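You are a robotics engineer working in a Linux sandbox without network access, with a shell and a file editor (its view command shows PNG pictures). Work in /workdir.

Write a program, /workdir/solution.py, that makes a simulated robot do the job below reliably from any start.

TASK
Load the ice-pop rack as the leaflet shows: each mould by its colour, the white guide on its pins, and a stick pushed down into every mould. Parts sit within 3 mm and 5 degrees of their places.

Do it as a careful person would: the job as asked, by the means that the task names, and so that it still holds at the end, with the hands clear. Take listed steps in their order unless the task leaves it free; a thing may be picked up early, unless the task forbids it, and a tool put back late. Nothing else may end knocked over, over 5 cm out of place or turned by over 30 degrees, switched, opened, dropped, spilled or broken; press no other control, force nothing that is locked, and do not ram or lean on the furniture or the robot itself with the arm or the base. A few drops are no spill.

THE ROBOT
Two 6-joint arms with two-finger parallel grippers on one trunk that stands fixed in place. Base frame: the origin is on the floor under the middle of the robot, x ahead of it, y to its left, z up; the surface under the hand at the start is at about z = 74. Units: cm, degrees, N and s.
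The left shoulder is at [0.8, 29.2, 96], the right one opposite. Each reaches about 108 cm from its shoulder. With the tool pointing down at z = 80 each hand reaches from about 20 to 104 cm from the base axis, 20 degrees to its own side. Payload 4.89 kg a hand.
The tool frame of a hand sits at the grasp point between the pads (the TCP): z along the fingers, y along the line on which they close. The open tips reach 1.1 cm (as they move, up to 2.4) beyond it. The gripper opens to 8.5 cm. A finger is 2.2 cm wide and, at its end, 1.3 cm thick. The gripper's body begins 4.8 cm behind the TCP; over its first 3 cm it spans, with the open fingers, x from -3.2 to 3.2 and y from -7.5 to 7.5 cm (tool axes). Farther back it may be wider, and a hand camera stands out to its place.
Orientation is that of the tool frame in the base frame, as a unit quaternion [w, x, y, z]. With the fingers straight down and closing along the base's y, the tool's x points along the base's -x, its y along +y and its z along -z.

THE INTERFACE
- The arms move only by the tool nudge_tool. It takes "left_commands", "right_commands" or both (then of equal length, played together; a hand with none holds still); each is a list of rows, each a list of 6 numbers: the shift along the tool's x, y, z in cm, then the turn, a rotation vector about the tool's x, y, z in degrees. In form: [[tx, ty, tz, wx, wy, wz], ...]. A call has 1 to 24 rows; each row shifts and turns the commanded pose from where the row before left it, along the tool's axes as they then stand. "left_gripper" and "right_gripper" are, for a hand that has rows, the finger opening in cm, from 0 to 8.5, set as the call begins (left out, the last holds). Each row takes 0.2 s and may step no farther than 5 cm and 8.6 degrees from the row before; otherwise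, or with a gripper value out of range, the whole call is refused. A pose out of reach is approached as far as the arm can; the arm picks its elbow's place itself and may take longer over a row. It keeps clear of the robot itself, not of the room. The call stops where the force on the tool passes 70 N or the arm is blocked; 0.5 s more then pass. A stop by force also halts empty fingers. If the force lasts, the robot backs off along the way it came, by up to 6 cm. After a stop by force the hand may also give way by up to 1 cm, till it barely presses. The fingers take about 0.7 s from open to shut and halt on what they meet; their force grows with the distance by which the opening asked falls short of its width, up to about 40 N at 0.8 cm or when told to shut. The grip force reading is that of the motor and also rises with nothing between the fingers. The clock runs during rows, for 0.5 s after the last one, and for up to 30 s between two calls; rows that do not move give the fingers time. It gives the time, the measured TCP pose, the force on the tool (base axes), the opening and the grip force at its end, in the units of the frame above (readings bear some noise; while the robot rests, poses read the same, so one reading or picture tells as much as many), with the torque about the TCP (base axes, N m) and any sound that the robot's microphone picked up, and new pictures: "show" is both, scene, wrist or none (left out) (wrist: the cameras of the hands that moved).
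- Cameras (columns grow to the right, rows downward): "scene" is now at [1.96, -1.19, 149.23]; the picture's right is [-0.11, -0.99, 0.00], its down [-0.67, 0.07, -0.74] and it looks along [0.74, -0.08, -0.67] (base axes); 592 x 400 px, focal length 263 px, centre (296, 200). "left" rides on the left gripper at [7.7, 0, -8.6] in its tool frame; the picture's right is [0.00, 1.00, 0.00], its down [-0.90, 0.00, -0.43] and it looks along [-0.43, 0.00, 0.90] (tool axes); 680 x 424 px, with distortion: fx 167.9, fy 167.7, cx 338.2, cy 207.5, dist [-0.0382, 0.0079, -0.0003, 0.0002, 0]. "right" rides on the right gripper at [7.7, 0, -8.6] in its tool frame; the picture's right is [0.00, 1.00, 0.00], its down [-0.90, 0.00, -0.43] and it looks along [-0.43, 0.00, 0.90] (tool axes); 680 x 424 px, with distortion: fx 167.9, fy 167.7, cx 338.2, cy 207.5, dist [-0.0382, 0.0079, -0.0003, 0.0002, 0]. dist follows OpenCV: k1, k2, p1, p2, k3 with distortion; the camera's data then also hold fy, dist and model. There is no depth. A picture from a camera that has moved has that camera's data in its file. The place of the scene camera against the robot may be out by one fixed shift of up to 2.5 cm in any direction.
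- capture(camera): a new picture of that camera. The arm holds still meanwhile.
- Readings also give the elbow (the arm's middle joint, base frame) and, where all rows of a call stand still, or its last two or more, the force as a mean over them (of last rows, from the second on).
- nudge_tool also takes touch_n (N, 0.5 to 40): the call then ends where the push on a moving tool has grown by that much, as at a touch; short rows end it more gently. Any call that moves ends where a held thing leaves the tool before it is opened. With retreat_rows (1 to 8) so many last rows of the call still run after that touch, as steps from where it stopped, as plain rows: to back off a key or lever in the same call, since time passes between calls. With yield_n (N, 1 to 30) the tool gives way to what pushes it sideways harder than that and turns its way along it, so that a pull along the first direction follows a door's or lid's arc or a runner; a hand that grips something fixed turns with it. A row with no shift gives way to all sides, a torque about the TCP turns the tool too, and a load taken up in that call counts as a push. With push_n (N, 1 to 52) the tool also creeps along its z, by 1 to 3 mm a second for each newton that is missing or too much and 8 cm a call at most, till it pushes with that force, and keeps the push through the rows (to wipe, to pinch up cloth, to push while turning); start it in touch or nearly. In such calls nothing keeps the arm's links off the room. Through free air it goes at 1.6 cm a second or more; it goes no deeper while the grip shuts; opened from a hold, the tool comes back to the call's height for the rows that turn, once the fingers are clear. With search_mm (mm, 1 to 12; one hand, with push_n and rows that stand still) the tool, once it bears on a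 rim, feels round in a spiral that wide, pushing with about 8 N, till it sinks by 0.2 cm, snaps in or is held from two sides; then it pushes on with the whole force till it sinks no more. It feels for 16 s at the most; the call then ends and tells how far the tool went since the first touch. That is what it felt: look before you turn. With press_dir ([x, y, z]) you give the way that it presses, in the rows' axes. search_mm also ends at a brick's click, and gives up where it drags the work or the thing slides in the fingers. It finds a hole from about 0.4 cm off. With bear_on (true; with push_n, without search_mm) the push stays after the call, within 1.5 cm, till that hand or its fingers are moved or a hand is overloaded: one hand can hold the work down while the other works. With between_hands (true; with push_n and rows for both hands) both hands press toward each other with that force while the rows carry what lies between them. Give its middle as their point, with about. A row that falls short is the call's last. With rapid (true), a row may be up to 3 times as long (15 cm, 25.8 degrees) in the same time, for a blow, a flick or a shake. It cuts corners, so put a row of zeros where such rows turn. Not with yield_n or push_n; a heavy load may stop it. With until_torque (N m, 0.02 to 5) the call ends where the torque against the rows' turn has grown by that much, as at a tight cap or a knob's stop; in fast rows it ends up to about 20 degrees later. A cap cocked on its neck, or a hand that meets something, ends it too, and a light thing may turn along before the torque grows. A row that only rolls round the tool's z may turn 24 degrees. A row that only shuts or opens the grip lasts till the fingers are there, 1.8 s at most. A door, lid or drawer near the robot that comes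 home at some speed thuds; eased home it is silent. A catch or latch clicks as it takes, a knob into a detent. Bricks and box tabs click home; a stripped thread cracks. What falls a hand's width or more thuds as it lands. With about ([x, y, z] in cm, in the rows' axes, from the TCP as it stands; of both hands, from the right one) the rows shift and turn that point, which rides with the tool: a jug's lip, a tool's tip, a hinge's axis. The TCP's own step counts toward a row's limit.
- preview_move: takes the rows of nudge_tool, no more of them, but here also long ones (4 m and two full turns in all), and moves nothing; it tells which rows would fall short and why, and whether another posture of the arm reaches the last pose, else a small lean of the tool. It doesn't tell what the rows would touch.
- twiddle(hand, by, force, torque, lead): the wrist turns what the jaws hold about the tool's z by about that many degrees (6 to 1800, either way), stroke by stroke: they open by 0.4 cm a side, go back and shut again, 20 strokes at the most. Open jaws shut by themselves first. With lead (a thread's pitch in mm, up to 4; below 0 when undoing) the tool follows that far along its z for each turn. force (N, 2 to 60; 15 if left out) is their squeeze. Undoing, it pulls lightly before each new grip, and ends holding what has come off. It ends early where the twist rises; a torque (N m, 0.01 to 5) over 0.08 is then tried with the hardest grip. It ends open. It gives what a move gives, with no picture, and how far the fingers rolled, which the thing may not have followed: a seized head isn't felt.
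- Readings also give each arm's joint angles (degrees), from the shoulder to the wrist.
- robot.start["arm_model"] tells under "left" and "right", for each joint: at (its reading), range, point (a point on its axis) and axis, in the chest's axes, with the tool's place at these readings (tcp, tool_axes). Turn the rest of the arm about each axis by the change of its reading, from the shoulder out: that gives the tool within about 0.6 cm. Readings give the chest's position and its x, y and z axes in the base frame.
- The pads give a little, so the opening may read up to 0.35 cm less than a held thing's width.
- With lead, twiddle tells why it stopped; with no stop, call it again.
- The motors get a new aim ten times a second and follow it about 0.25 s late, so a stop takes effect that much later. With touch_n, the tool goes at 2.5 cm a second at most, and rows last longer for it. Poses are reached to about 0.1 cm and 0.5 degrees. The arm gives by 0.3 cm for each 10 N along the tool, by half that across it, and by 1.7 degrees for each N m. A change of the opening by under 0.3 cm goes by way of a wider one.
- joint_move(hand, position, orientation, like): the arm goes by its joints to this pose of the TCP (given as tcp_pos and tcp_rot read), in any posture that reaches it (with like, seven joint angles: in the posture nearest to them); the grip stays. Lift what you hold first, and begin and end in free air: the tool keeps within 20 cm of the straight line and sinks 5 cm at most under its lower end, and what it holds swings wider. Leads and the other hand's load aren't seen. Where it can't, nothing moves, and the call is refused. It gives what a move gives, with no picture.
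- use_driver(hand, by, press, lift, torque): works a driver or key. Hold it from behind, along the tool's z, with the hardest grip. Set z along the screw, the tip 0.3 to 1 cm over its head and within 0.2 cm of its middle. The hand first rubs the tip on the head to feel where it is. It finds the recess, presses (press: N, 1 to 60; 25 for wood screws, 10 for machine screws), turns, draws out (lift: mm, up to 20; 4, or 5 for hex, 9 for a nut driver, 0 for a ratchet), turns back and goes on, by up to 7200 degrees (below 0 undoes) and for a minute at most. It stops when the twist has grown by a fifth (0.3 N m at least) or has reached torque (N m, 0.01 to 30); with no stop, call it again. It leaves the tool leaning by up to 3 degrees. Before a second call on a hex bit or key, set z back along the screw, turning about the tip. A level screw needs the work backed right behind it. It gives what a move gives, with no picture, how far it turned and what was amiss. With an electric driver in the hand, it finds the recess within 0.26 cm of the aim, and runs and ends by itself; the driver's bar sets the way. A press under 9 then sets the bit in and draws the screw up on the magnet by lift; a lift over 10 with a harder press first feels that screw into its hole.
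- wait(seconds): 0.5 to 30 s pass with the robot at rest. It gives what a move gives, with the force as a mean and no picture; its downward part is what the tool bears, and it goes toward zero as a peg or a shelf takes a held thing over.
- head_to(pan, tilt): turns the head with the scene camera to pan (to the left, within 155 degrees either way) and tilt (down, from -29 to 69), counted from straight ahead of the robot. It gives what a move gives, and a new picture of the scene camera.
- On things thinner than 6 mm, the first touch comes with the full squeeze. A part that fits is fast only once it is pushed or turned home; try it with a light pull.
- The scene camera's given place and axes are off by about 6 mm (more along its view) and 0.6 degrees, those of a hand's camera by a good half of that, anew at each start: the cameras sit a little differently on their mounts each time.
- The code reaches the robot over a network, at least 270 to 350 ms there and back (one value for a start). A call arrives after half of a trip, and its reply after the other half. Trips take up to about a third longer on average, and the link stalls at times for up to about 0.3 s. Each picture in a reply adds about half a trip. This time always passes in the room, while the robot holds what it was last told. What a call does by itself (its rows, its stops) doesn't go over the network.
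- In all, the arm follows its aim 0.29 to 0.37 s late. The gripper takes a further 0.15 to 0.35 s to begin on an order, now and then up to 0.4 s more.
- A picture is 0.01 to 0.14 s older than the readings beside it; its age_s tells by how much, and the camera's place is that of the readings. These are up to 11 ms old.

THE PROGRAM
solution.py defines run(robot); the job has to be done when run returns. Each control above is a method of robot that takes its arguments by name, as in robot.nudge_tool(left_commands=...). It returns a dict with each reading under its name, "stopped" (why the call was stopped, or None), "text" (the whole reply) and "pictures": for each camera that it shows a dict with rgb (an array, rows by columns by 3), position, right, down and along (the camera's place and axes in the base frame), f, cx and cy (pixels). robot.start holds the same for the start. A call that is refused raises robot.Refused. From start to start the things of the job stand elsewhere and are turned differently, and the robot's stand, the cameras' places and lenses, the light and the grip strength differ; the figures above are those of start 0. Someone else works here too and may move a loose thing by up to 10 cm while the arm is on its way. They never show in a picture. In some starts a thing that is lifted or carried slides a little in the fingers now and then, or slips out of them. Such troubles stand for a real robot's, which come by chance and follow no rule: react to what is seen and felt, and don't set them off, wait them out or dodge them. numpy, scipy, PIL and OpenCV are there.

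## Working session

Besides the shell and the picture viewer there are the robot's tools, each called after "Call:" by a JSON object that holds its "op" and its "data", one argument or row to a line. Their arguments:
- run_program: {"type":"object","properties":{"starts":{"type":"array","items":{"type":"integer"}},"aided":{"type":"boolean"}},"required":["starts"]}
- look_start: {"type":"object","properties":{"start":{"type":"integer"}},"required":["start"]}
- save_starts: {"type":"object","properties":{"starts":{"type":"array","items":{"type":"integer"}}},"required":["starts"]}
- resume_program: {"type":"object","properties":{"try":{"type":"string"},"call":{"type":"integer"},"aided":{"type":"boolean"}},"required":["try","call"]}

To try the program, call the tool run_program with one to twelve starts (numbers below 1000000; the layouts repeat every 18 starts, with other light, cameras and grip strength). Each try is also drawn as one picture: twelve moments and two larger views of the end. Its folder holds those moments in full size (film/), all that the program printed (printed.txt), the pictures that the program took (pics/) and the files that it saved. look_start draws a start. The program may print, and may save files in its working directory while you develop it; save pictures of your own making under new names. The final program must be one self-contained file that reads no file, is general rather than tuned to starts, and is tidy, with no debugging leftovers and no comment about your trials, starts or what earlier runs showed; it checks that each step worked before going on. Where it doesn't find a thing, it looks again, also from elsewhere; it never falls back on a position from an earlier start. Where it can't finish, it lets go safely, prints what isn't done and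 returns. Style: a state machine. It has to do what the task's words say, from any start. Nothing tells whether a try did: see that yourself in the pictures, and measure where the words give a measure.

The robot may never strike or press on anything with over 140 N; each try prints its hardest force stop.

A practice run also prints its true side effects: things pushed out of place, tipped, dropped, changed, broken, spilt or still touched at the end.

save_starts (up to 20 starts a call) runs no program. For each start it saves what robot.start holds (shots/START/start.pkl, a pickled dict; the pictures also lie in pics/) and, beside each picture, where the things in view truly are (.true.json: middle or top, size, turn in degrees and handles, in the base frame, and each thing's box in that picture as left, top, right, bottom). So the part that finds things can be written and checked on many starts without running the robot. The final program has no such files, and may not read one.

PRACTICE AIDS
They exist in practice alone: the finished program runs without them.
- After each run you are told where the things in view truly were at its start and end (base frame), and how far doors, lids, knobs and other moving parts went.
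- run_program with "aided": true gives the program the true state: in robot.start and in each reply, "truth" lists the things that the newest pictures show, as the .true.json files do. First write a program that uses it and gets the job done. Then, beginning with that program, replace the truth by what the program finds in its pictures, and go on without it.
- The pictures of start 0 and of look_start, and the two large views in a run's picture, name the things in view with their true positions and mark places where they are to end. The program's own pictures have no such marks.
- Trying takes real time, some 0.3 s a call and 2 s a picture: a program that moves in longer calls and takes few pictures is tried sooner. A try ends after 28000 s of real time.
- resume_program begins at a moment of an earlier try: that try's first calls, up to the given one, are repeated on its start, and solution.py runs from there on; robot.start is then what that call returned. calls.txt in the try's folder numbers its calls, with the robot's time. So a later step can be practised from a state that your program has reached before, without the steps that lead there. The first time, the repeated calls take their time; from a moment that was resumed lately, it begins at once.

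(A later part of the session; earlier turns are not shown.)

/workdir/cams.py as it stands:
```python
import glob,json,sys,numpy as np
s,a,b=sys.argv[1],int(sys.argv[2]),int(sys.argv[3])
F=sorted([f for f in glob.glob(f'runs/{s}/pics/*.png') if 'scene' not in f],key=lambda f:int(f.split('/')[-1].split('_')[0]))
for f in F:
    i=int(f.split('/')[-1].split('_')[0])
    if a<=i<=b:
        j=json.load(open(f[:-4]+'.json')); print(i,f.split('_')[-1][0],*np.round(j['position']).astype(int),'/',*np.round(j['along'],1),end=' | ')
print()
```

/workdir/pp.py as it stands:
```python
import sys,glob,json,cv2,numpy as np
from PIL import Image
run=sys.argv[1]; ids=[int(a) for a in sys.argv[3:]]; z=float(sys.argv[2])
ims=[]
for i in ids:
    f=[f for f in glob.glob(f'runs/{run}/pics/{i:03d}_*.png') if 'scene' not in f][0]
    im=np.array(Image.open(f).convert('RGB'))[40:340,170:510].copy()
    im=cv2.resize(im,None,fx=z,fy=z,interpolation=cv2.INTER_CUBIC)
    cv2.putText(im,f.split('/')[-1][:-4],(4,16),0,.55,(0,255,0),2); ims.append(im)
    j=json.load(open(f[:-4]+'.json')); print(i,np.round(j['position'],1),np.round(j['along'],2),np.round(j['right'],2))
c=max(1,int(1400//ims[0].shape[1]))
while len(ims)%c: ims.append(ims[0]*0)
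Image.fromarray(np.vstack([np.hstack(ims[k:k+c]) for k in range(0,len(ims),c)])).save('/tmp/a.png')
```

Call:
{"op": "run_program", "data": {
  "starts": [160,161,162,163,164,165,166,167,168,169,170,171]
}}

```text
start 160: the program ran to its end; ended at 1077 s after 348 calls; force stops 0; side effects: none; picture: runs/032_start160/film.png
truly, at the start (base frame, cm): ice-pop rack middle [76.5, -12.2, 79.9], turned -88.0 degrees; mamey mould middle [84.9, 12.4, 79.2], turned -90.0 degrees; mamey mould middle [76.9, 17.6, 79.2], turned -90.0 degrees; lime mould middle [84.9, 7.2, 79.2], turned -90.0 degrees; lime mould middle [80.1, 31.4, 78.7], turned -139.0 degrees; hibiscus mould middle [84.9, 17.6, 79.2], turned -90.0 degrees; hibiscus mould middle [68.3, 8.2, 78.7], turned -161.0 degrees; pineapple mould middle [94.8, 20.5, 78.7], turned -12.0 degrees; pineapple mould middle [69.0, 15.0, 78.7], turned 89.0 degrees; slotted stick guide middle [95.0, -12.0, 75.7], turned -90.0 degrees; ice-pop stick middle [79.7, -29.4, 80.4], turned -89.0 degrees; ice-pop stick middle [84.7, -29.6, 80.4], turned -89.0 degrees; ice-pop stick middle [79.8, -33.0, 80.4], turned -89.0 degrees; ice-pop stick middle [84.8, -33.2, 80.4], turned -89.0 degrees; ice-pop stick middle [79.9, -36.6, 80.4], turned -89.0 degrees; ice-pop stick middle [84.9, -36.8, 80.4], turned -89.0 degrees
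truly, at the end (base frame, cm): ice-pop rack middle [76.5, -12.2, 79.9], turned -88.0 degrees; mamey mould middle [72.9, -4.0, 79.4], turned -87.0 degrees; lime mould middle [73.0, -9.6, 79.4], turned 92.0 degrees; hibiscus mould middle [73.2, -15.1, 79.4], turned -87.0 degrees; pineapple mould middle [73.3, -20.6, 79.4], turned 93.0 degrees; slotted stick guide middle [76.5, -12.1, 85.9], turned -88.0 degrees; ice-pop stick middle [79.6, -3.8, 83.7], turned -87.0 degrees; ice-pop stick middle [79.8, -9.3, 83.7], turned -87.0 degrees; ice-pop stick middle [80.1, -14.8, 83.7], turned -88.0 degrees; ice-pop stick middle [80.1, -20.2, 83.7], turned -87.0 degrees; ice-pop stick middle [73.4, -20.5, 83.7], turned -87.0 degrees; ice-pop stick middle [73.2, -15.0, 83.7], turned -87.0 degrees; ice-pop stick middle [72.9, -4.0, 83.7], turned -88.0 degrees; ice-pop stick middle [72.9, -9.5, 83.7], turned -87.0 degrees
The rack is loaded.

start 161: the program ran to its end; ended at 1073 s after 346 calls; force stops 0; side effects: none; picture: runs/032_start161/film.png
truly, at the start (base frame, cm): ice-pop rack middle [77.3, -12.6, 79.9], turned -95.0 degrees; mamey mould middle [86.9, 12.4, 79.2], turned -89.0 degrees; mamey mould middle [78.8, 17.4, 79.2], turned -89.0 degrees; lime mould middle [87.0, 7.2, 79.2], turned -89.0 degrees; lime mould middle [70.1, 24.3, 78.7], turned -54.0 degrees; hibiscus mould middle [86.8, 17.6, 79.2], turned -89.0 degrees; hibiscus mould middle [68.7, 6.2, 78.7], turned 139.0 degrees; pineapple mould middle [94.6, 31.9, 78.7], turned 130.0 degrees; pineapple mould middle [78.9, 12.2, 79.2], turned -89.0 degrees; slotted stick guide middle [95.0, -13.7, 75.7], turned -92.0 degrees; ice-pop stick middle [77.8, -31.1, 80.4],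 turned -85.0 degrees; ice-pop stick middle [82.8, -30.9, 80.4], turned -85.0 degrees; ice-pop stick middle [78.1, -34.7, 80.4], turned -85.0 degrees; ice-pop stick middle [83.1, -34.4, 80.4], turned -85.0 degrees; ice-pop stick middle [78.4, -38.2, 80.4], turned -85.0 degrees; ice-pop stick middle [83.4, -38.0, 80.4], turned -85.0 degrees
truly, at the end (base frame, cm): ice-pop rack middle [77.3, -12.6, 79.9], turned -95.0 degrees; mamey mould middle [74.7, -4.2, 79.4], turned -96.0 degrees; lime mould middle [74.1, -9.7, 79.4], turned -96.0 degrees; hibiscus mould middle [73.7, -15.1, 79.4], turned -95.0 degrees; pineapple mould middle [73.1, -20.6, 79.4], turned 85.0 degrees; slotted stick guide middle [77.2, -12.7, 85.9], turned -95.0 degrees; ice-pop stick middle [81.3, -4.7, 83.7], turned -95.0 degrees; ice-pop stick middle [80.9, -10.3, 83.7], turned -95.0 degrees; ice-pop stick middle [80.5, -15.7, 83.7], turned -94.0 degrees; ice-pop stick middle [80.0, -21.2, 83.7], turned -95.0 degrees; ice-pop stick middle [73.7, -15.1, 83.7], turned -95.0 degrees; ice-pop stick middle [73.2, -20.6, 83.7], turned -95.0 degrees; ice-pop stick middle [74.6, -4.2, 83.7], turned 85.0 degrees; ice-pop stick middle [74.2, -9.6, 83.7], turned -95.0 degrees
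The guide isn't where it was.
The rack is loaded.

start 162: the program ran to its end; ended at 1280 s after 418 calls; force stops 0; side effects: none; picture: runs/032_start162/film.png
truly, at the start (base frame, cm): ice-pop rack middle [76.8, -21.4, 79.9], turned -88.0 degrees; mamey mould middle [94.5, 9.3, 78.7], turned 17.0 degrees; mamey mould middle [73.7, 8.4, 79.2], turned -90.0 degrees; lime mould middle [99.6, -2.2, 78.7], turned 75.0 degrees; lime mould middle [70.3, 24.2, 78.7], turned -65.0 degrees; hibiscus mould middle [81.7, 8.3, 79.2], turned -90.0 degrees; hibiscus mould middle [73.6, -2.0, 79.2], turned -90.0 degrees; pineapple mould middle [88.1, 15.0, 78.7], turned -105.0 degrees; pineapple mould middle [73.6, 3.2, 79.2], turned -90.0 degrees; slotted stick guide middle [94.6, -20.1, 75.7], turned -90.0 degrees; ice-pop stick middle [75.4, -42.1, 80.4], turned -87.0 degrees; ice-pop stick middle [80.4, -42.0, 80.4], turned -87.0 degrees; ice-pop stick middle [75.6, -45.6, 80.4], turned -87.0 degrees; ice-pop stick middle [80.6, -45.6, 80.4], turned -87.0 degrees; ice-pop stick middle [75.8, -49.2, 80.4], turned -87.0 degrees; ice-pop stick middle [80.8, -49.2, 80.4], turned -87.0 degrees
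truly, at the end (base frame, cm): ice-pop rack middle [76.9, -21.4, 79.9], turned -88.0 degrees; mamey mould middle [73.1, -13.2, 79.4], turned 93.0 degrees; mamey mould middle [79.9, -13.0, 79.4], turned -87.0 degrees; lime mould middle [73.4, -18.7, 79.4], turned 92.0 degrees; lime mould middle [80.2, -18.4, 79.4], turned -88.0 degrees; hibiscus mould middle [80.3, -24.0, 79.4], turned -88.0 degrees; hibiscus mould middle [73.6, -24.2, 79.4], turned -88.0 degrees; pineapple mould middle [73.7, -29.8, 79.4], turned -88.0 degrees; pineapple mould middle [80.6, -29.6, 79.4], turned -88.0 degrees; slotted stick guide middle [76.8, -21.4, 85.9], turned -87.0 degrees; ice-pop stick middle [80.2, -18.5, 83.7], turned -88.0 degrees
The lime mould stopped 5.2 cm above its place.
The lime mould stopped 5.2 cm above its place.
The lime mould stopped 5.2 cm above its place.
The lime mould stopped 5.2 cm above its place.
The lime mould stopped 1.4 cm above its place.
The lime mould stopped 5.2 cm above its place.
The lime mould didn't go into its place.
The rack is loaded.

start 163: the program ran to its end; ended at 1052 s after 340 calls; force stops 0; side effects: none; picture: runs/032_start163/film.png
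truly, at the start (base frame, cm): ice-pop rack middle [75.8, -21.6, 79.9], turned -84.0 degrees; mamey mould middle [84.2, 2.9, 79.2], turned -90.0 degrees; mamey mould middle [69.2, 6.7, 78.7], turned -4.0 degrees; lime mould middle [84.2, -2.3, 79.2], turned -90.0 degrees; lime mould middle [74.5, 19.7, 78.7], turned -36.0 degrees; hibiscus mould middle [84.2, 8.1, 79.2], turned -90.0 degrees; hibiscus mould middle [76.2, -2.3, 79.2], turned -90.0 degrees; pineapple mould middle [84.2, 13.3, 79.2], turned -90.0 degrees; pineapple mould middle [68.3, 0.8, 78.7], turned -90.0 degrees; slotted stick guide middle [97.8, -26.0, 75.7], turned -78.0 degrees; ice-pop stick middle [75.2, -45.8, 80.4], turned -93.0 degrees; ice-pop stick middle [80.1, -46.2, 80.4], turned -93.0 degrees; ice-pop stick middle [75.0, -49.4, 80.4], turned -93.0 degrees; ice-pop stick middle [80.0, -49.8, 80.4], turned -93.0 degrees; ice-pop stick middle [74.8, -53.0, 80.4], turned -93.0 degrees; ice-pop stick middle [79.8, -53.4, 80.4], turned -93.0 degrees
truly, at the end (base frame, cm): ice-pop rack middle [75.8, -21.6, 79.9], turned -84.0 degrees; mamey mould middle [78.2, -13.0, 79.4], turned -84.0 degrees; mamey mould middle [71.6, -13.8, 79.4], turned -83.0 degrees; lime mould middle [78.9, -18.5, 79.4], turned -83.0 degrees; lime mould middle [72.1, -19.2, 79.4], turned -83.0 degrees; hibiscus mould middle [72.7, -24.6, 79.5], turned -84.0 degrees; hibiscus mould middle [79.5, -23.9, 79.4], turned -83.0 degrees; pineapple mould middle [73.4, -30.2, 79.4], turned -84.0 degrees; pineapple mould middle [80.1, -29.3, 79.4], turned -83.0 degrees; slotted stick guide middle [75.8, -21.6, 85.9], turned -84.0 degrees; ice-pop stick middle [79.4, -23.9, 83.7], turned -83.0 degrees; ice-pop stick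 middle [80.0, -29.4, 83.7], turned -83.0 degrees; ice-pop stick middle [78.8, -18.4, 83.7], turned -83.0 degrees; ice-pop stick middle [78.2, -13.0, 83.7], turned -83.0 degrees; ice-pop stick middle [73.3, -30.1, 83.7], turned -83.0 degrees; ice-pop stick middle [72.7, -24.7, 83.7], turned 96.0 degrees
The pineapple mould stopped 5.2 cm above its place.
The rack is loaded.

start 164: the program ran to its end; ended at 1092 s after 348 calls; force stops 0; side effects: none; picture: runs/032_start164/film.png
truly, at the start (base frame, cm): ice-pop rack middle [76.4, -18.7, 79.9], turned -91.0 degrees; mamey mould middle [83.5, 6.9, 79.2], turned -95.0 degrees; mamey mould middle [65.9, 13.2, 78.7], turned -29.0 degrees; lime mould middle [83.1, 1.8, 79.2], turned -95.0 degrees; lime mould middle [82.8, 26.2, 78.7], turned 107.0 degrees; hibiscus mould middle [83.9, 12.1, 79.2], turned -95.0 degrees; hibiscus mould middle [75.1, 2.4, 79.2], turned -95.0 degrees; pineapple mould middle [84.3, 17.3, 79.2], turned -95.0 degrees; pineapple mould middle [75.5, 7.6, 79.2], turned -95.0 degrees; slotted stick guide middle [96.7, -25.1, 75.7], turned -93.0 degrees; ice-pop stick middle [78.2, -36.4, 80.4], turned -85.0 degrees; ice-pop stick middle [83.2, -36.2, 80.4], turned -85.0 degrees; ice-pop stick middle [78.5, -40.0, 80.4], turned -85.0 degrees; ice-pop stick middle [83.5, -39.8, 80.4], turned -85.0 degrees; ice-pop stick middle [78.8, -43.6, 80.4], turned -85.0 degrees; ice-pop stick middle [83.8, -43.4, 80.4], turned -85.0 degrees
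truly, at the end (base frame, cm): ice-pop rack middle [76.4, -18.7, 79.9], turned -91.0 degrees; mamey mould middle [73.2, -10.4, 79.4], turned -91.0 degrees; lime mould middle [73.1, -15.9, 79.4], turned 89.0 degrees; hibiscus mould middle [72.9, -21.5, 79.4], turned -91.0 degrees; pineapple mould middle [72.9, -26.8, 79.4], turned -91.0 degrees; slotted stick guide middle [76.4, -18.7, 85.9], turned -91.0 degrees; ice-pop stick middle [79.9, -10.5, 83.7], turned -91.0 degrees; ice-pop stick middle [79.9, -16.1, 83.7], turned -91.0 degrees; ice-pop stick middle [79.7, -21.6, 83.7], turned -91.0 degrees; ice-pop stick middle [79.7, -27.0, 83.7], turned -91.0 degrees; ice-pop stick middle [72.9, -21.4, 83.7], turned -91.0 degrees; ice-pop stick middle [72.8, -26.9, 83.7], turned -91.0 degrees; ice-pop stick middle [73.2, -10.5, 83.7], turned 89.0 degrees; ice-pop stick middle [73.1, -15.9, 83.7], turned -91.0 degrees
The guide left the fingers.
The rack is loaded.

start 165: the program ran to its end; ended at 1107 s after 350 calls; force stops 0; side effects: none; picture: runs/032_start165/film.png
truly, at the start (base frame, cm): ice-pop rack middle [82.9, -12.9, 79.9], turned -98.0 degrees; mamey mould middle [89.2, 12.9, 79.2], turned -90.0 degrees; mamey mould middle [71.7, 16.4, 78.7], turned -41.0 degrees; lime mould middle [89.2, 7.7, 79.2], turned -90.0 degrees; lime mould middle [80.8, 33.0, 78.7], turned 170.0 degrees; hibiscus mould middle [89.2, 18.1, 79.2], turned -90.0 degrees; hibiscus mould middle [72.5, 6.5, 78.7], turned -106.0 degrees; pineapple mould middle [89.2, 23.3, 79.2], turned -90.0 degrees; pineapple mould middle [81.2, 12.9, 79.2], turned -90.0 degrees; slotted stick guide middle [102.7, -2.2, 75.7], turned -93.0 degrees; ice-pop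 stick middle [79.5, -34.5, 80.4], turned -101.0 degrees; ice-pop stick middle [84.4, -35.6, 80.4], turned -101.0 degrees; ice-pop stick middle [78.8, -38.0, 80.4], turned -101.0 degrees; ice-pop stick middle [83.7, -39.2, 80.4], turned -101.0 degrees; ice-pop stick middle [78.1, -41.5, 80.4], turned -101.0 degrees; ice-pop stick middle [83.0, -42.7, 80.4], turned -101.0 degrees
truly, at the end (base frame, cm): ice-pop rack middle [82.9, -12.9, 79.9], turned -98.0 degrees; mamey mould middle [80.9, -4.2, 79.5], turned -98.0 degrees; lime mould middle [80.0, -9.7, 79.4], turned -98.0 degrees; hibiscus mould middle [79.1, -15.1, 79.4], turned -98.0 degrees; pineapple mould middle [78.5, -20.7, 79.4], turned -99.0 degrees; slotted stick guide middle [82.9, -13.0, 85.9], turned -98.0 degrees; ice-pop stick middle [85.9, -16.2, 83.7], turned -98.0 degrees; ice-pop stick middle [85.0, -21.7, 83.7], turned -98.0 degrees; ice-pop stick middle [86.7, -10.7, 83.7], turned -98.0 degrees; ice-pop stick middle [87.4, -5.3, 83.7], turned -98.0 degrees; ice-pop stick middle [79.2, -15.2, 83.7], turned 82.0 degrees; ice-pop stick middle [78.3, -20.6, 83.7], turned 82.0 degrees; ice-pop stick middle [80.8, -4.3, 83.7], turned 82.0 degrees; ice-pop stick middle [79.9, -9.8, 83.7], turned 82.0 degrees
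The rack is loaded.

start 166: the program ran to its end; ended at 1083 s after 334 calls; force stops 0; side effects: none; picture: runs/032_start166/film.png
truly, at the start (base frame, cm): ice-pop rack middle [75.5, -13.2, 79.9], turned -89.0 degrees; mamey mould middle [83.9, 12.1, 79.2], turned -93.0 degrees; mamey mould middle [76.2, 17.7, 79.2], turned -93.0 degrees; lime mould middle [96.1, 9.2, 78.7], turned 28.0 degrees; lime mould middle [74.0, 33.2, 78.7], turned -161.0 degrees; hibiscus mould middle [84.2, 17.3, 79.2], turned -93.0 degrees; hibiscus mould middle [75.7, 7.3, 79.2], turned -93.0 degrees; pineapple mould middle [96.8, 18.2, 78.7], turned -43.0 degrees; pineapple mould middle [75.9, 12.5, 79.2], turned -93.0 degrees; slotted stick guide middle [95.1, -11.8, 75.7], turned 98.0 degrees; ice-pop stick middle [77.2, -37.3, 80.4], turned -60.0 degrees; ice-pop stick middle [81.7, -35.0, 80.4], turned -60.0 degrees; ice-pop stick middle [79.0, -40.4, 80.4], turned -60.0 degrees; ice-pop stick middle [83.5, -38.1, 80.4], turned -60.0 degrees; ice-pop stick middle [80.8, -43.6, 80.4], turned -60.0 degrees; ice-pop stick middle [85.3, -41.3, 80.4], turned -60.0 degrees
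truly, at the end (base frame, cm): ice-pop rack middle [75.5, -13.2, 79.9], turned -89.0 degrees; mamey mould middle [71.9, -5.0, 79.4], turned -89.0 degrees; lime mould middle [72.0, -10.5, 79.4], turned 92.0 degrees; hibiscus mould middle [72.3, -16.1, 79.4], turned -89.0 degrees; pineapple mould middle [72.3, -21.6, 79.4], turned -89.0 degrees; slotted stick guide middle [75.6, -13.2, 85.9], turned 91.0 degrees; ice-pop stick middle [79.0, -10.4, 83.7], turned 92.0 degrees; ice-pop stick middle [79.0, -15.9, 83.7], turned 92.0 degrees; ice-pop stick middle [78.8, -4.9, 83.7], turned 92.0 degrees; ice-pop stick middle [79.1, -21.4, 83.7], turned 92.0 degrees; ice-pop stick middle [72.2, -16.0, 83.7], turned 91.0 degrees; ice-pop stick middle [72.4, -21.5, 83.7], turned -89.0 degrees; ice-pop stick middle [72.1, -5.1, 83.7], turned -89.0 degrees; ice-pop stick middle [72.1, -10.5, 83.7], turned -89.0 degrees
The rack is loaded.

start 167: the program ran to its end; ended at 1025 s after 340 calls; force stops 0; side effects: none; picture: runs/032_start167/film.png
truly, at the start (base frame, cm): ice-pop rack middle [70.8, -12.0, 79.9], turned -94.0 degrees; mamey mould middle [80.0, 11.6, 79.2], turned -96.0 degrees; mamey mould middle [72.6, 17.6, 79.2], turned -96.0 degrees; lime mould middle [79.5, 6.5, 79.2], turned -96.0 degrees; lime mould middle [73.3, 27.8, 78.7], turned 170.0 degrees; hibiscus mould middle [80.5, 16.8, 79.2], turned -96.0 degrees; hibiscus mould middle [71.5, 7.3, 79.2], turned -96.0 degrees; pineapple mould middle [88.8, 22.5, 78.7], turned -96.0 degrees; pineapple mould middle [64.5, 11.2, 78.7], turned -38.0 degrees; slotted stick guide middle [89.1, -12.1, 75.7], turned -89.0 degrees; ice-pop stick middle [77.9, -29.4, 80.4], turned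 -91.0 degrees; ice-pop stick middle [82.9, -29.7, 80.4], turned -91.0 degrees; ice-pop stick middle [77.8, -32.9, 80.4], turned -91.0 degrees; ice-pop stick middle [82.8, -33.3, 80.4], turned -91.0 degrees; ice-pop stick middle [77.8, -36.5, 80.4], turned -91.0 degrees; ice-pop stick middle [82.7, -36.9, 80.4], turned -91.0 degrees
truly, at the end (base frame, cm): ice-pop rack middle [70.8, -12.0, 79.9], turned -94.0 degrees; mamey mould middle [68.1, -3.6, 79.4], turned -94.0 degrees; lime mould middle [67.7, -9.1, 79.4], turned 86.0 degrees; hibiscus mould middle [67.3, -14.5, 79.4], turned -94.0 degrees; pineapple mould middle [66.9, -20.0, 79.4], turned -94.0 degrees; slotted stick guide middle [70.9, -12.0, 85.9], turned -94.0 degrees; ice-pop stick middle [74.7, -4.0, 83.7], turned -93.0 degrees; ice-pop stick middle [74.4, -9.4, 83.7], turned -93.0 degrees; ice-pop stick middle [74.1, -15.0, 83.7], turned -94.0 degrees; ice-pop stick middle [73.7, -20.5, 83.7], turned -93.0 degrees; ice-pop stick middle [66.9, -20.0, 83.7], turned -94.0 degrees; ice-pop stick middle [67.3, -14.6, 83.7], turned -94.0 degrees; ice-pop stick middle [68.1, -3.6, 83.7], turned 86.0 degrees; ice-pop stick middle [67.7, -9.0, 83.7], turned -94.0 degrees; guide cap middle [69.2, 46.0, 75.4], turned -90.0 degrees; cross handle middle [66.7, 60.0, 74.9], turned -90.0 degrees
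The rack is loaded.

start 168: the program ran to its end; ended at 1012 s after 342 calls; force stops 0; side effects: none; picture: runs/032_start168/film.png
truly, at the start (base frame, cm): ice-pop rack middle [71.1, -17.5, 79.9], turned -83.0 degrees; mamey mould middle [79.2, 7.9, 79.2], turned -90.0 degrees; mamey mould middle [63.6, 16.2, 78.7], turned -169.0 degrees; lime mould middle [79.2, 2.7, 79.2], turned -90.0 degrees; lime mould middle [77.3, 25.7, 78.7], turned 103.0 degrees; hibiscus mould middle [79.2, 13.1, 79.2], turned -90.0 degrees; hibiscus mould middle [71.2, 2.7, 79.2], turned -90.0 degrees; pineapple mould middle [79.2, 18.3, 79.2], turned -90.0 degrees; pineapple mould middle [62.4, 5.9, 78.7], turned -57.0 degrees; slotted stick guide middle [93.1, -14.3, 75.7], turned -88.0 degrees; ice-pop stick middle [77.0, -38.5, 80.4], turned -80.0 degrees; ice-pop stick middle [82.0, -37.8, 80.4], turned -80.0 degrees; ice-pop stick middle [77.7, -42.0, 80.4], turned -80.0 degrees; ice-pop stick middle [82.6, -41.4, 80.4], turned -80.0 degrees; ice-pop stick middle [78.3, -45.6, 80.4], turned -80.0 degrees; ice-pop stick middle [83.3, -44.9, 80.4], turned -80.0 degrees
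truly, at the end (base frame, cm): ice-pop rack middle [71.1, -17.5, 79.9], turned -83.0 degrees; mamey mould middle [66.8, -9.6, 79.4], turned 96.0 degrees; lime mould middle [67.4, -15.1, 79.4], turned -83.0 degrees; hibiscus mould middle [67.9, -20.7, 79.4], turned -83.0 degrees; pineapple mould middle [68.6, -26.2, 79.4], turned -84.0 degrees; slotted stick guide middle [71.1, -17.6, 85.9], turned -83.0 degrees; ice-pop stick middle [73.4, -9.0, 83.7], turned -83.0 degrees; ice-pop stick middle [74.2, -14.4, 83.7], turned -83.0 degrees; ice-pop stick middle [74.7, -19.8, 83.7], turned -83.0 degrees; ice-pop stick middle [75.3, -25.3, 83.7], turned -83.0 degrees; ice-pop stick middle [68.0, -20.6, 83.7], turned 97.0 degrees; ice-pop stick middle [68.6, -26.1, 83.7], turned -83.0 degrees; ice-pop stick middle [66.7, -9.7, 83.7], turned -83.0 degrees; ice-pop stick middle [67.4, -15.2, 83.7], turned -84.0 degrees; cross handle middle [66.7, 55.0, 74.9], turned -90.0 degrees; guide cap middle [69.2, 41.0, 75.4], turned -90.0 degrees
The rack is loaded.

start 169: the program ran to its end; ended at 1035 s after 334 calls; force stops 0; side effects: none; picture: runs/032_start169/film.png
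truly, at the start (base frame, cm): ice-pop rack middle [64.7, -12.5, 79.9], turned -90.0 degrees; mamey mould middle [81.4, 10.2, 78.7], turned 170.0 degrees; mamey mould middle [63.6, 16.0, 79.2], turned -92.0 degrees; lime mould middle [71.3, 5.4, 79.2], turned -92.0 degrees; lime mould middle [64.1, 34.1, 78.7], turned -57.0 degrees; hibiscus mould middle [71.6, 15.8, 79.2], turned -92.0 degrees; hibiscus mould middle [63.3, 5.6, 79.2], turned -92.0 degrees; pineapple mould middle [88.8, 26.5, 78.7], turned 120.0 degrees; pineapple mould middle [63.4, 10.8, 79.2], turned -92.0 degrees; slotted stick guide middle [85.8, -10.4, 75.7], turned -93.0 degrees; ice-pop stick middle [71.8, -29.9, 80.4], turned -96.0 degrees; ice-pop stick middle [76.7, -30.6, 80.4], turned -96.0 degrees; ice-pop stick middle [71.4, -33.4, 80.4], turned -96.0 degrees; ice-pop stick middle [76.3, -34.2, 80.4], turned -96.0 degrees; ice-pop stick middle [71.0, -37.0, 80.4], turned -96.0 degrees; ice-pop stick middle [75.9, -37.8, 80.4], turned -96.0 degrees
truly, at the end (base frame, cm): ice-pop rack middle [64.7, -12.5, 79.9], turned -90.0 degrees; mamey mould middle [61.4, -4.2, 79.4], turned -90.0 degrees; lime mould middle [61.4, -9.8, 79.4], turned -90.0 degrees; hibiscus mould middle [61.3, -15.3, 79.4], turned -90.0 degrees; pineapple mould middle [61.3, -20.8, 79.4], turned -91.0 degrees; slotted stick guide middle [64.7, -12.5, 85.9], turned -90.0 degrees; ice-pop stick middle [61.2, -20.7, 83.7], turned -90.0 degrees; ice-pop stick middle [68.1, -4.3, 83.7], turned -89.0 degrees; ice-pop stick middle [68.0, -9.7, 83.7], turned -90.0 degrees; ice-pop stick middle [68.0, -15.3, 83.7], turned -90.0 degrees; ice-pop stick middle [68.0, -20.7, 83.7], turned -90.0 degrees; ice-pop stick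 middle [61.3, -15.2, 83.7], turned -90.0 degrees; ice-pop stick middle [61.3, -9.7, 83.7], turned -90.0 degrees; ice-pop stick middle [61.2, -4.3, 83.7], turned 90.0 degrees; guide cap middle [64.2, 46.0, 75.4], turned -90.0 degrees; cross handle middle [61.7, 60.0, 74.9], turned -90.0 degrees
The rack is loaded.

start 170: the program ran to its end; ended at 1069 s after 339 calls; force stops 0; side effects: none; picture: runs/032_start170/film.png
truly, at the start (base frame, cm): ice-pop rack middle [71.7, -20.8, 79.9], turned -90.0 degrees; mamey mould middle [79.2, 2.9, 79.2], turned -90.0 degrees; mamey mould middle [71.2, 8.1, 79.2], turned -90.0 degrees; lime mould middle [90.7, -4.5, 78.7], turned -138.0 degrees; lime mould middle [63.3, 15.1, 78.7], turned -7.0 degrees; hibiscus mould middle [79.2, 8.1, 79.2], turned -90.0 degrees; hibiscus mould middle [71.2, -2.3, 79.2], turned -90.0 degrees; pineapple mould middle [79.6, 24.4, 78.7], turned -126.0 degrees; pineapple mould middle [71.2, 2.9, 79.2], turned -90.0 degrees; slotted stick guide middle [90.0, -22.0, 75.7], turned -90.0 degrees; ice-pop stick middle [73.5, -39.8, 80.4], turned -80.0 degrees; ice-pop stick middle [78.5, -39.2, 80.4], turned -80.0 degrees; ice-pop stick middle [74.1, -43.4, 80.4], turned -80.0 degrees; ice-pop stick middle [79.1, -42.7, 80.4], turned -80.0 degrees; ice-pop stick middle [74.8, -46.9, 80.4], turned -80.0 degrees; ice-pop stick middle [79.7, -46.2, 80.4], turned -80.0 degrees
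truly, at the end (base frame, cm): ice-pop rack middle [71.7, -20.8, 79.9], turned -90.0 degrees; mamey mould middle [68.3, -12.6, 79.4], turned -90.0 degrees; lime mould middle [68.2, -18.0, 79.4], turned -90.0 degrees; hibiscus mould middle [68.2, -23.6, 79.4], turned -90.0 degrees; pineapple mould middle [68.4, -29.1, 79.4], turned 90.0 degrees; slotted stick guide middle [71.6, -20.8, 85.9], turned -90.0 degrees; ice-pop stick middle [68.3, -23.5, 83.7], turned -90.0 degrees; ice-pop stick middle [68.3, -29.0, 83.7], turned -90.0 degrees; ice-pop stick middle [75.1, -12.5, 83.7], turned -90.0 degrees; ice-pop stick middle [75.0, -18.1, 83.7], turned -90.0 degrees; ice-pop stick middle [75.1, -23.5, 83.7], turned -90.0 degrees; ice-pop stick middle [75.1, -29.0, 83.7], turned -90.0 degrees; ice-pop stick middle [68.3, -12.5, 83.7], turned 90.0 degrees; ice-pop stick middle [68.3, -18.0, 83.7], turned -90.0 degrees; cross handle middle [66.7, 50.0, 74.9], turned -90.0 degrees; guide cap middle [69.2, 36.0, 75.4], turned -90.0 degrees
The rack is loaded.

start 171: the program ran to its end; ended at 1081 s after 355 calls; force stops 0; side effects: none; picture: runs/032_start171/film.png
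truly, at the start (base frame, cm): ice-pop rack middle [65.6, -18.6, 79.9], turned -92.0 degrees; mamey mould middle [91.2, 9.2, 78.7], turned -143.0 degrees; mamey mould middle [66.2, 13.1, 79.2], turned -90.0 degrees; lime mould middle [84.2, 6.9, 78.7], turned -38.0 degrees; lime mould middle [57.9, 20.4, 78.7], turned -14.0 degrees; hibiscus mould middle [74.2, 13.1, 79.2], turned -90.0 degrees; hibiscus mould middle [66.2, 2.7, 79.2], turned -90.0 degrees; pineapple mould middle [63.5, 31.2, 78.7], turned 100.0 degrees; pineapple mould middle [66.2, 7.9, 79.2], turned -90.0 degrees; slotted stick guide middle [83.4, -14.9, 75.7], turned -92.0 degrees; ice-pop stick middle [73.8, -37.6, 80.4], turned -87.0 degrees; ice-pop stick middle [78.8, -37.6, 80.4], turned -87.0 degrees; ice-pop stick middle [73.9, -41.2, 80.4], turned -87.0 degrees; ice-pop stick middle [78.9, -41.2, 80.4], turned -87.0 degrees; ice-pop stick middle [74.1, -44.8, 80.4], turned -87.0 degrees; ice-pop stick middle [79.1, -44.8, 80.4], turned -87.0 degrees
truly, at the end (base frame, cm): ice-pop rack middle [65.6, -18.6, 79.9], turned -92.0 degrees; mamey mould middle [62.4, -10.1, 79.4], turned -92.0 degrees; lime mould middle [62.3, -15.7, 79.4], turned -92.0 degrees; hibiscus mould middle [62.0, -21.2, 79.4], turned -92.0 degrees; pineapple mould middle [61.8, -26.8, 79.4], turned 87.0 degrees; slotted stick guide middle [65.7, -18.5, 85.9], turned -92.0 degrees; ice-pop stick middle [69.3, -10.4, 83.7], turned -92.0 degrees; ice-pop stick middle [69.2, -16.0, 83.7], turned -92.0 degrees; ice-pop stick middle [68.9, -21.5, 83.7], turned -92.0 degrees; ice-pop stick middle [68.7, -26.9, 83.7], turned -92.0 degrees; ice-pop stick middle [62.1, -21.2, 83.7], turned 87.0 degrees; ice-pop stick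 middle [61.9, -26.7, 83.7], turned 88.0 degrees; ice-pop stick middle [62.6, -10.2, 83.7], turned 88.0 degrees; ice-pop stick middle [62.4, -15.6, 83.7], turned -92.0 degrees; cross handle middle [61.7, 55.0, 74.9], turned -90.0 degrees; guide cap middle [64.2, 41.0, 75.4], turned -90.0 degrees
The guide wasn't gripped.
The rack is loaded.
```

```bash
cd /workdir; export OMP_NUM_THREADS=1; cat verify.py; cat ends.py; python3 cams.py 032_start162 20 200
```

```text
# verify.py RUN start:x,y,yaw ... -> /tmp/a.png (rack just before the guide goes on), /tmp/b.png (ideal stick tops on last pictures)
import sys,glob,json,cv2,numpy as np
from PIL import Image
run=sys.argv[1]
def files(s): return sorted([f for f in glob.glob(f'runs/{run}_start{s}/pics/*.png') if 'scene' not in f],key=lambda f:int(f.split('/')[-1].split('_')[0]))
def proj(f,P):
    j=json.load(open(f[:-4]+'.json')); R=np.array([j['right'],j['down'],j['along']]); L=(P-np.array(j['position']))@R.T
    if (L[:,2]<3).any(): return None
    K=np.array([[j['f'],0,j['cx']],[0,j['fy'],j['cy']],[0,0,1.]])
    return cv2.projectPoints(L,np.zeros(3),np.zeros(3),K,np.array(j['dist'],float))[0][:,0]
def cut(im,px,m,W,H,marks=()):
    c=(px.min(0)+px.max(0))/2; z=min(W/(np.ptp(px[:,0])+m),H/(np.ptp(px[:,1])+m))
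    M=np.array([[z,0,W/2-z*c[0]],[0,z,H/2-z*c[1]]]); o=cv2.warpAffine(im,M,(W,H),flags=cv2.INTER_CUBIC)
    for p in marks: cv2.circle(o,tuple(np.int32((M@np.r_[p,1])*16)),40,(255,0,0),-1,cv2.LINE_AA,4)
    return o
A,B=[],[]
for a in sys.argv[2:]:
    s,r=a.split(':'); x,y,yaw=map(float,r.split(',')); t=np.radians(yaw); Rz=np.array([[np.cos(t),-np.sin(t)],[np.sin(t),np.cos(t)]])
    xy=np.array([[c,r] for c in (-8.25,-2.75,2.75,8.25) for r in (-3.4,3.4)])@Rz.T+[x,y]
    at=lambda z:np.c_[xy,np.full(8,z)]
    best=None; F=files(s)
    for f in F:
        px=proj(f,at(84.1))
        if px is None or (px<5).any() or (px[:,0]>675).any() or (px[:,1]>419).any(): continue
        im=np.array(Image.open(f).convert('RGB')); c=im[np.int32(px[:,1]),np.int32(px[:,0])].astype(float)
        sat=(c.max(1)-c.min(1))/(c.max(1)+1); n=((sat>.45)&(c.max(1)>60)).sum()
        q=proj(f,np.c_[np.array([[c+1.2*k,r+1.5*m] for c in (-8.25,-2.75,2.75,8.25) for r in (-3.4,3.4) for k,m in ((0,1),)])@Rz.T+[x,y],np.full(8,84.1)])
        c=im[np.int32(q[:,1]).clip(0,423),np.int32(q[:,0]).clip(0,679)].astype(float); h=cv2.cvtColor(np.float32(c[None]/255),cv2.COLOR_RGB2HSV)[0]
        n=int(((h[:,1]>.25)&(h[:,2]>.2)&(np.abs(h[:,0]-36)>9)).sum())
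        if best is None or n>=best[0]: best=(n,f,im,px)
    n,f,im,px=best; o=cut(im,px,60,400,260); cv2.putText(o,f"{s} {f.split('/')[-1][:-4]} n={n}",(4,16),0,.55,(0,255,0),2); A.append(o)
    if s in ('136','137','140','144','145'):
        for f in sorted(F[-4:],key=lambda f:-proj(f,at(89.4))[:,1].min())[:2]:
            px=proj(f,at(89.4)); im=np.array(Image.open(f).convert('RGB'))
            o=cut(im,px,40,780,330,px); cv2.putText(o,f"{s} {f.split('/')[-1][:-4]}",(4,16),0,.55,(0,255,0),2); B.append(o)
for ims,c,name in ((A,4,'a'),(B,2,'b')):
    if not ims: continue
    while len(ims)%c: ims.append(ims[0]*0)
    Image.fromarray(np.vstack([np.hstack(ims[k:k+c]) for k in range(0,len(ims),c)])).save(f'/tmp/{name}.png')
import sys,glob,json,cv2,numpy as np
from PIL import Image
run=sys.argv[1]; starts=sys.argv[2:]
ims=[]
for s in starts:
    F=sorted([f for f in glob.glob(f'runs/{run}_start{s}/pics/*.png') if 'scene' not in f],key=lambda f:int(f.split('/')[-1].split('_')[0]))[-4:]
    for f in (F[0],F[2]):
        im=np.array(Image.open(f).convert('RGB'))
        g=im.astype(int); white=((g.min(2)>170)&(g.max(2)-g.min(2)<45))[60:330,150:530]
        im=im[50:310,180:500].copy(); im=cv2.resize(im,None,fx=1.25,fy=1.25,interpolation=cv2.INTER_CUBIC)
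        cv2.putText(im,s+' '+f.split('/')[-1][:-4],(4,16),0,.55,(0,255,0),2); ims.append(im)
c=4
while len(ims)%c: ims.append(ims[0]*0)
Image.fromarray(np.vstack([np.hstack(ims[k:k+c]) for k in range(0,len(ims),c)])).save('/tmp/a.png')
20 l 75 8 104 / 0.6 0.0 -0.8 | 21 l 81 9 105 / 0.2 -0.4 -0.9 | 25 r 66 8 105 / 0.4 -0.0 -0.9 | 26 r 66 9 99 / 0.4 -0.0 -0.9 | 30 r 66 9 93 / 0.4 0.0 -0.9 | 36 r 72 -13 105 / 0.4 0.0 -0.9 | 38 r 72 -13 99 / 0.4 0.0 -0.9 | 48 r 72 -13 106 / 0.4 0.0 -0.9 | 49 r 62 20 103 / 0.6 0.3 -0.8 | 51 r 62 20 96 / 0.6 0.3 -0.8 | 55 r 61 20 90 / 0.6 0.3 -0.8 | 60 r 70 -19 103 / 0.6 0.0 -0.8 | 62 r 70 -19 97 / 0.6 0.0 -0.8 | 71 r 70 -19 103 / 0.7 0.0 -0.8 | 74 l 92 20 102 / 0.2 -0.7 -0.6 | 75 l 91 20 94 / 0.2 -0.7 -0.6 | 79 l 91 20 88 / 0.2 -0.7 -0.6 | 83 l 62 -14 102 / 0.8 0.0 -0.6 | 86 l 62 -14 95 / 0.8 0.0 -0.6 | 95 l 62 -14 102 / 0.8 0.0 -0.6 | 96 l 88 1 98 / 0.9 -0.2 -0.4 | 97 l 88 1 91 / 0.9 -0.2 -0.4 | 101 l 88 1 85 / 0.9 -0.2 -0.4 | 105 l 62 -19 99 / 0.9 0.0 -0.4 | 108 l 62 -21 92 / 0.9 0.2 -0.4 | 115 l 62 -21 99 / 0.9 0.2 -0.4 | 117 l 62 -21 92 / 0.9 0.2 -0.4 | 124 l 62 -21 99 / 0.9 0.2 -0.4 | 126 l 62 -21 93 / 0.9 0.2 -0.4 | 133 l 62 -21 99 / 0.9 0.2 -0.4 | 136 l 62 -21 92 / 0.9 0.2 -0.4 | 142 l 62 -21 99 / 0.9 0.2 -0.4 | 145 l 62 -21 92 / 0.9 0.2 -0.4 | 158 l 62 -21 99 / 0.9 0.2 -0.4 | 161 l 62 -20 93 / 0.9 0.1 -0.4 | 167 l 86 4 98 / 0.9 -0.0 -0.4 | 170 l 86 4 87 / 0.9 -0.0 -0.4 | 176 l 86 3 98 / 0.9 0.1 -0.4 | 178 l 87 4 101 / 0.8 -0.0 -0.6 | 179 l 87 3 93 / 0.8 0.1 -0.6 | 182 l 87 3 87 / 0.8 0.1 -0.6 | 186 l 62 -19 100 / 0.8 0.0 -0.6 | 189 l 62 -19 95 / 0.8 0.0 -0.6 | 196 l 62 -19 101 / 0.8 0.0 -0.6 | 199 r 66 3 105 / 0.4 -0.0 -0.9 | 200 r 66 3 99 / 0.4 -0.0 -0.9 | 
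```

Call:
{"op": "save_starts", "data": {
  "starts": [162,163,164]
}}

```text
shots/162: start.pkl, pics/000_scene.true.json, pics/000_right.true.json, pics/000_left.true.json
shots/163: start.pkl, pics/000_scene.true.json, pics/000_right.true.json, pics/000_left.true.json
shots/164: start.pkl, pics/000_scene.true.json, pics/000_right.true.json, pics/000_left.true.json
```

```bash
cd /workdir; export OMP_NUM_THREADS=1; sed -i "s/if s in ('136','137','140','144','145')/if s in ('162','163','164')/" verify.py; python3 verify.py 032 160:76.5,-12.2,-88 161:77.3,-12.6,-95 162:76.9,-21.4,-88 163:75.8,-21.6,-84 164:76.4,-18.7,-91 165:82.9,-12.9,-98 166:75.5,-13.2,-89 167:70.8,-12.0,-94 168:71.1,-17.5,-83 169:64.7,-12.5,-90 170:71.7,-20.8,-90 171:65.6,-18.6,-92; cp /tmp/a.png /tmp/va.png; cp /tmp/b.png /tmp/vb.png; python3 pp.py 032_start162 1.3 101 105 108 115 117 126 145 161 170 > /dev/null; cp /tmp/a.png /tmp/a162.png
```

```text
(no output)
```

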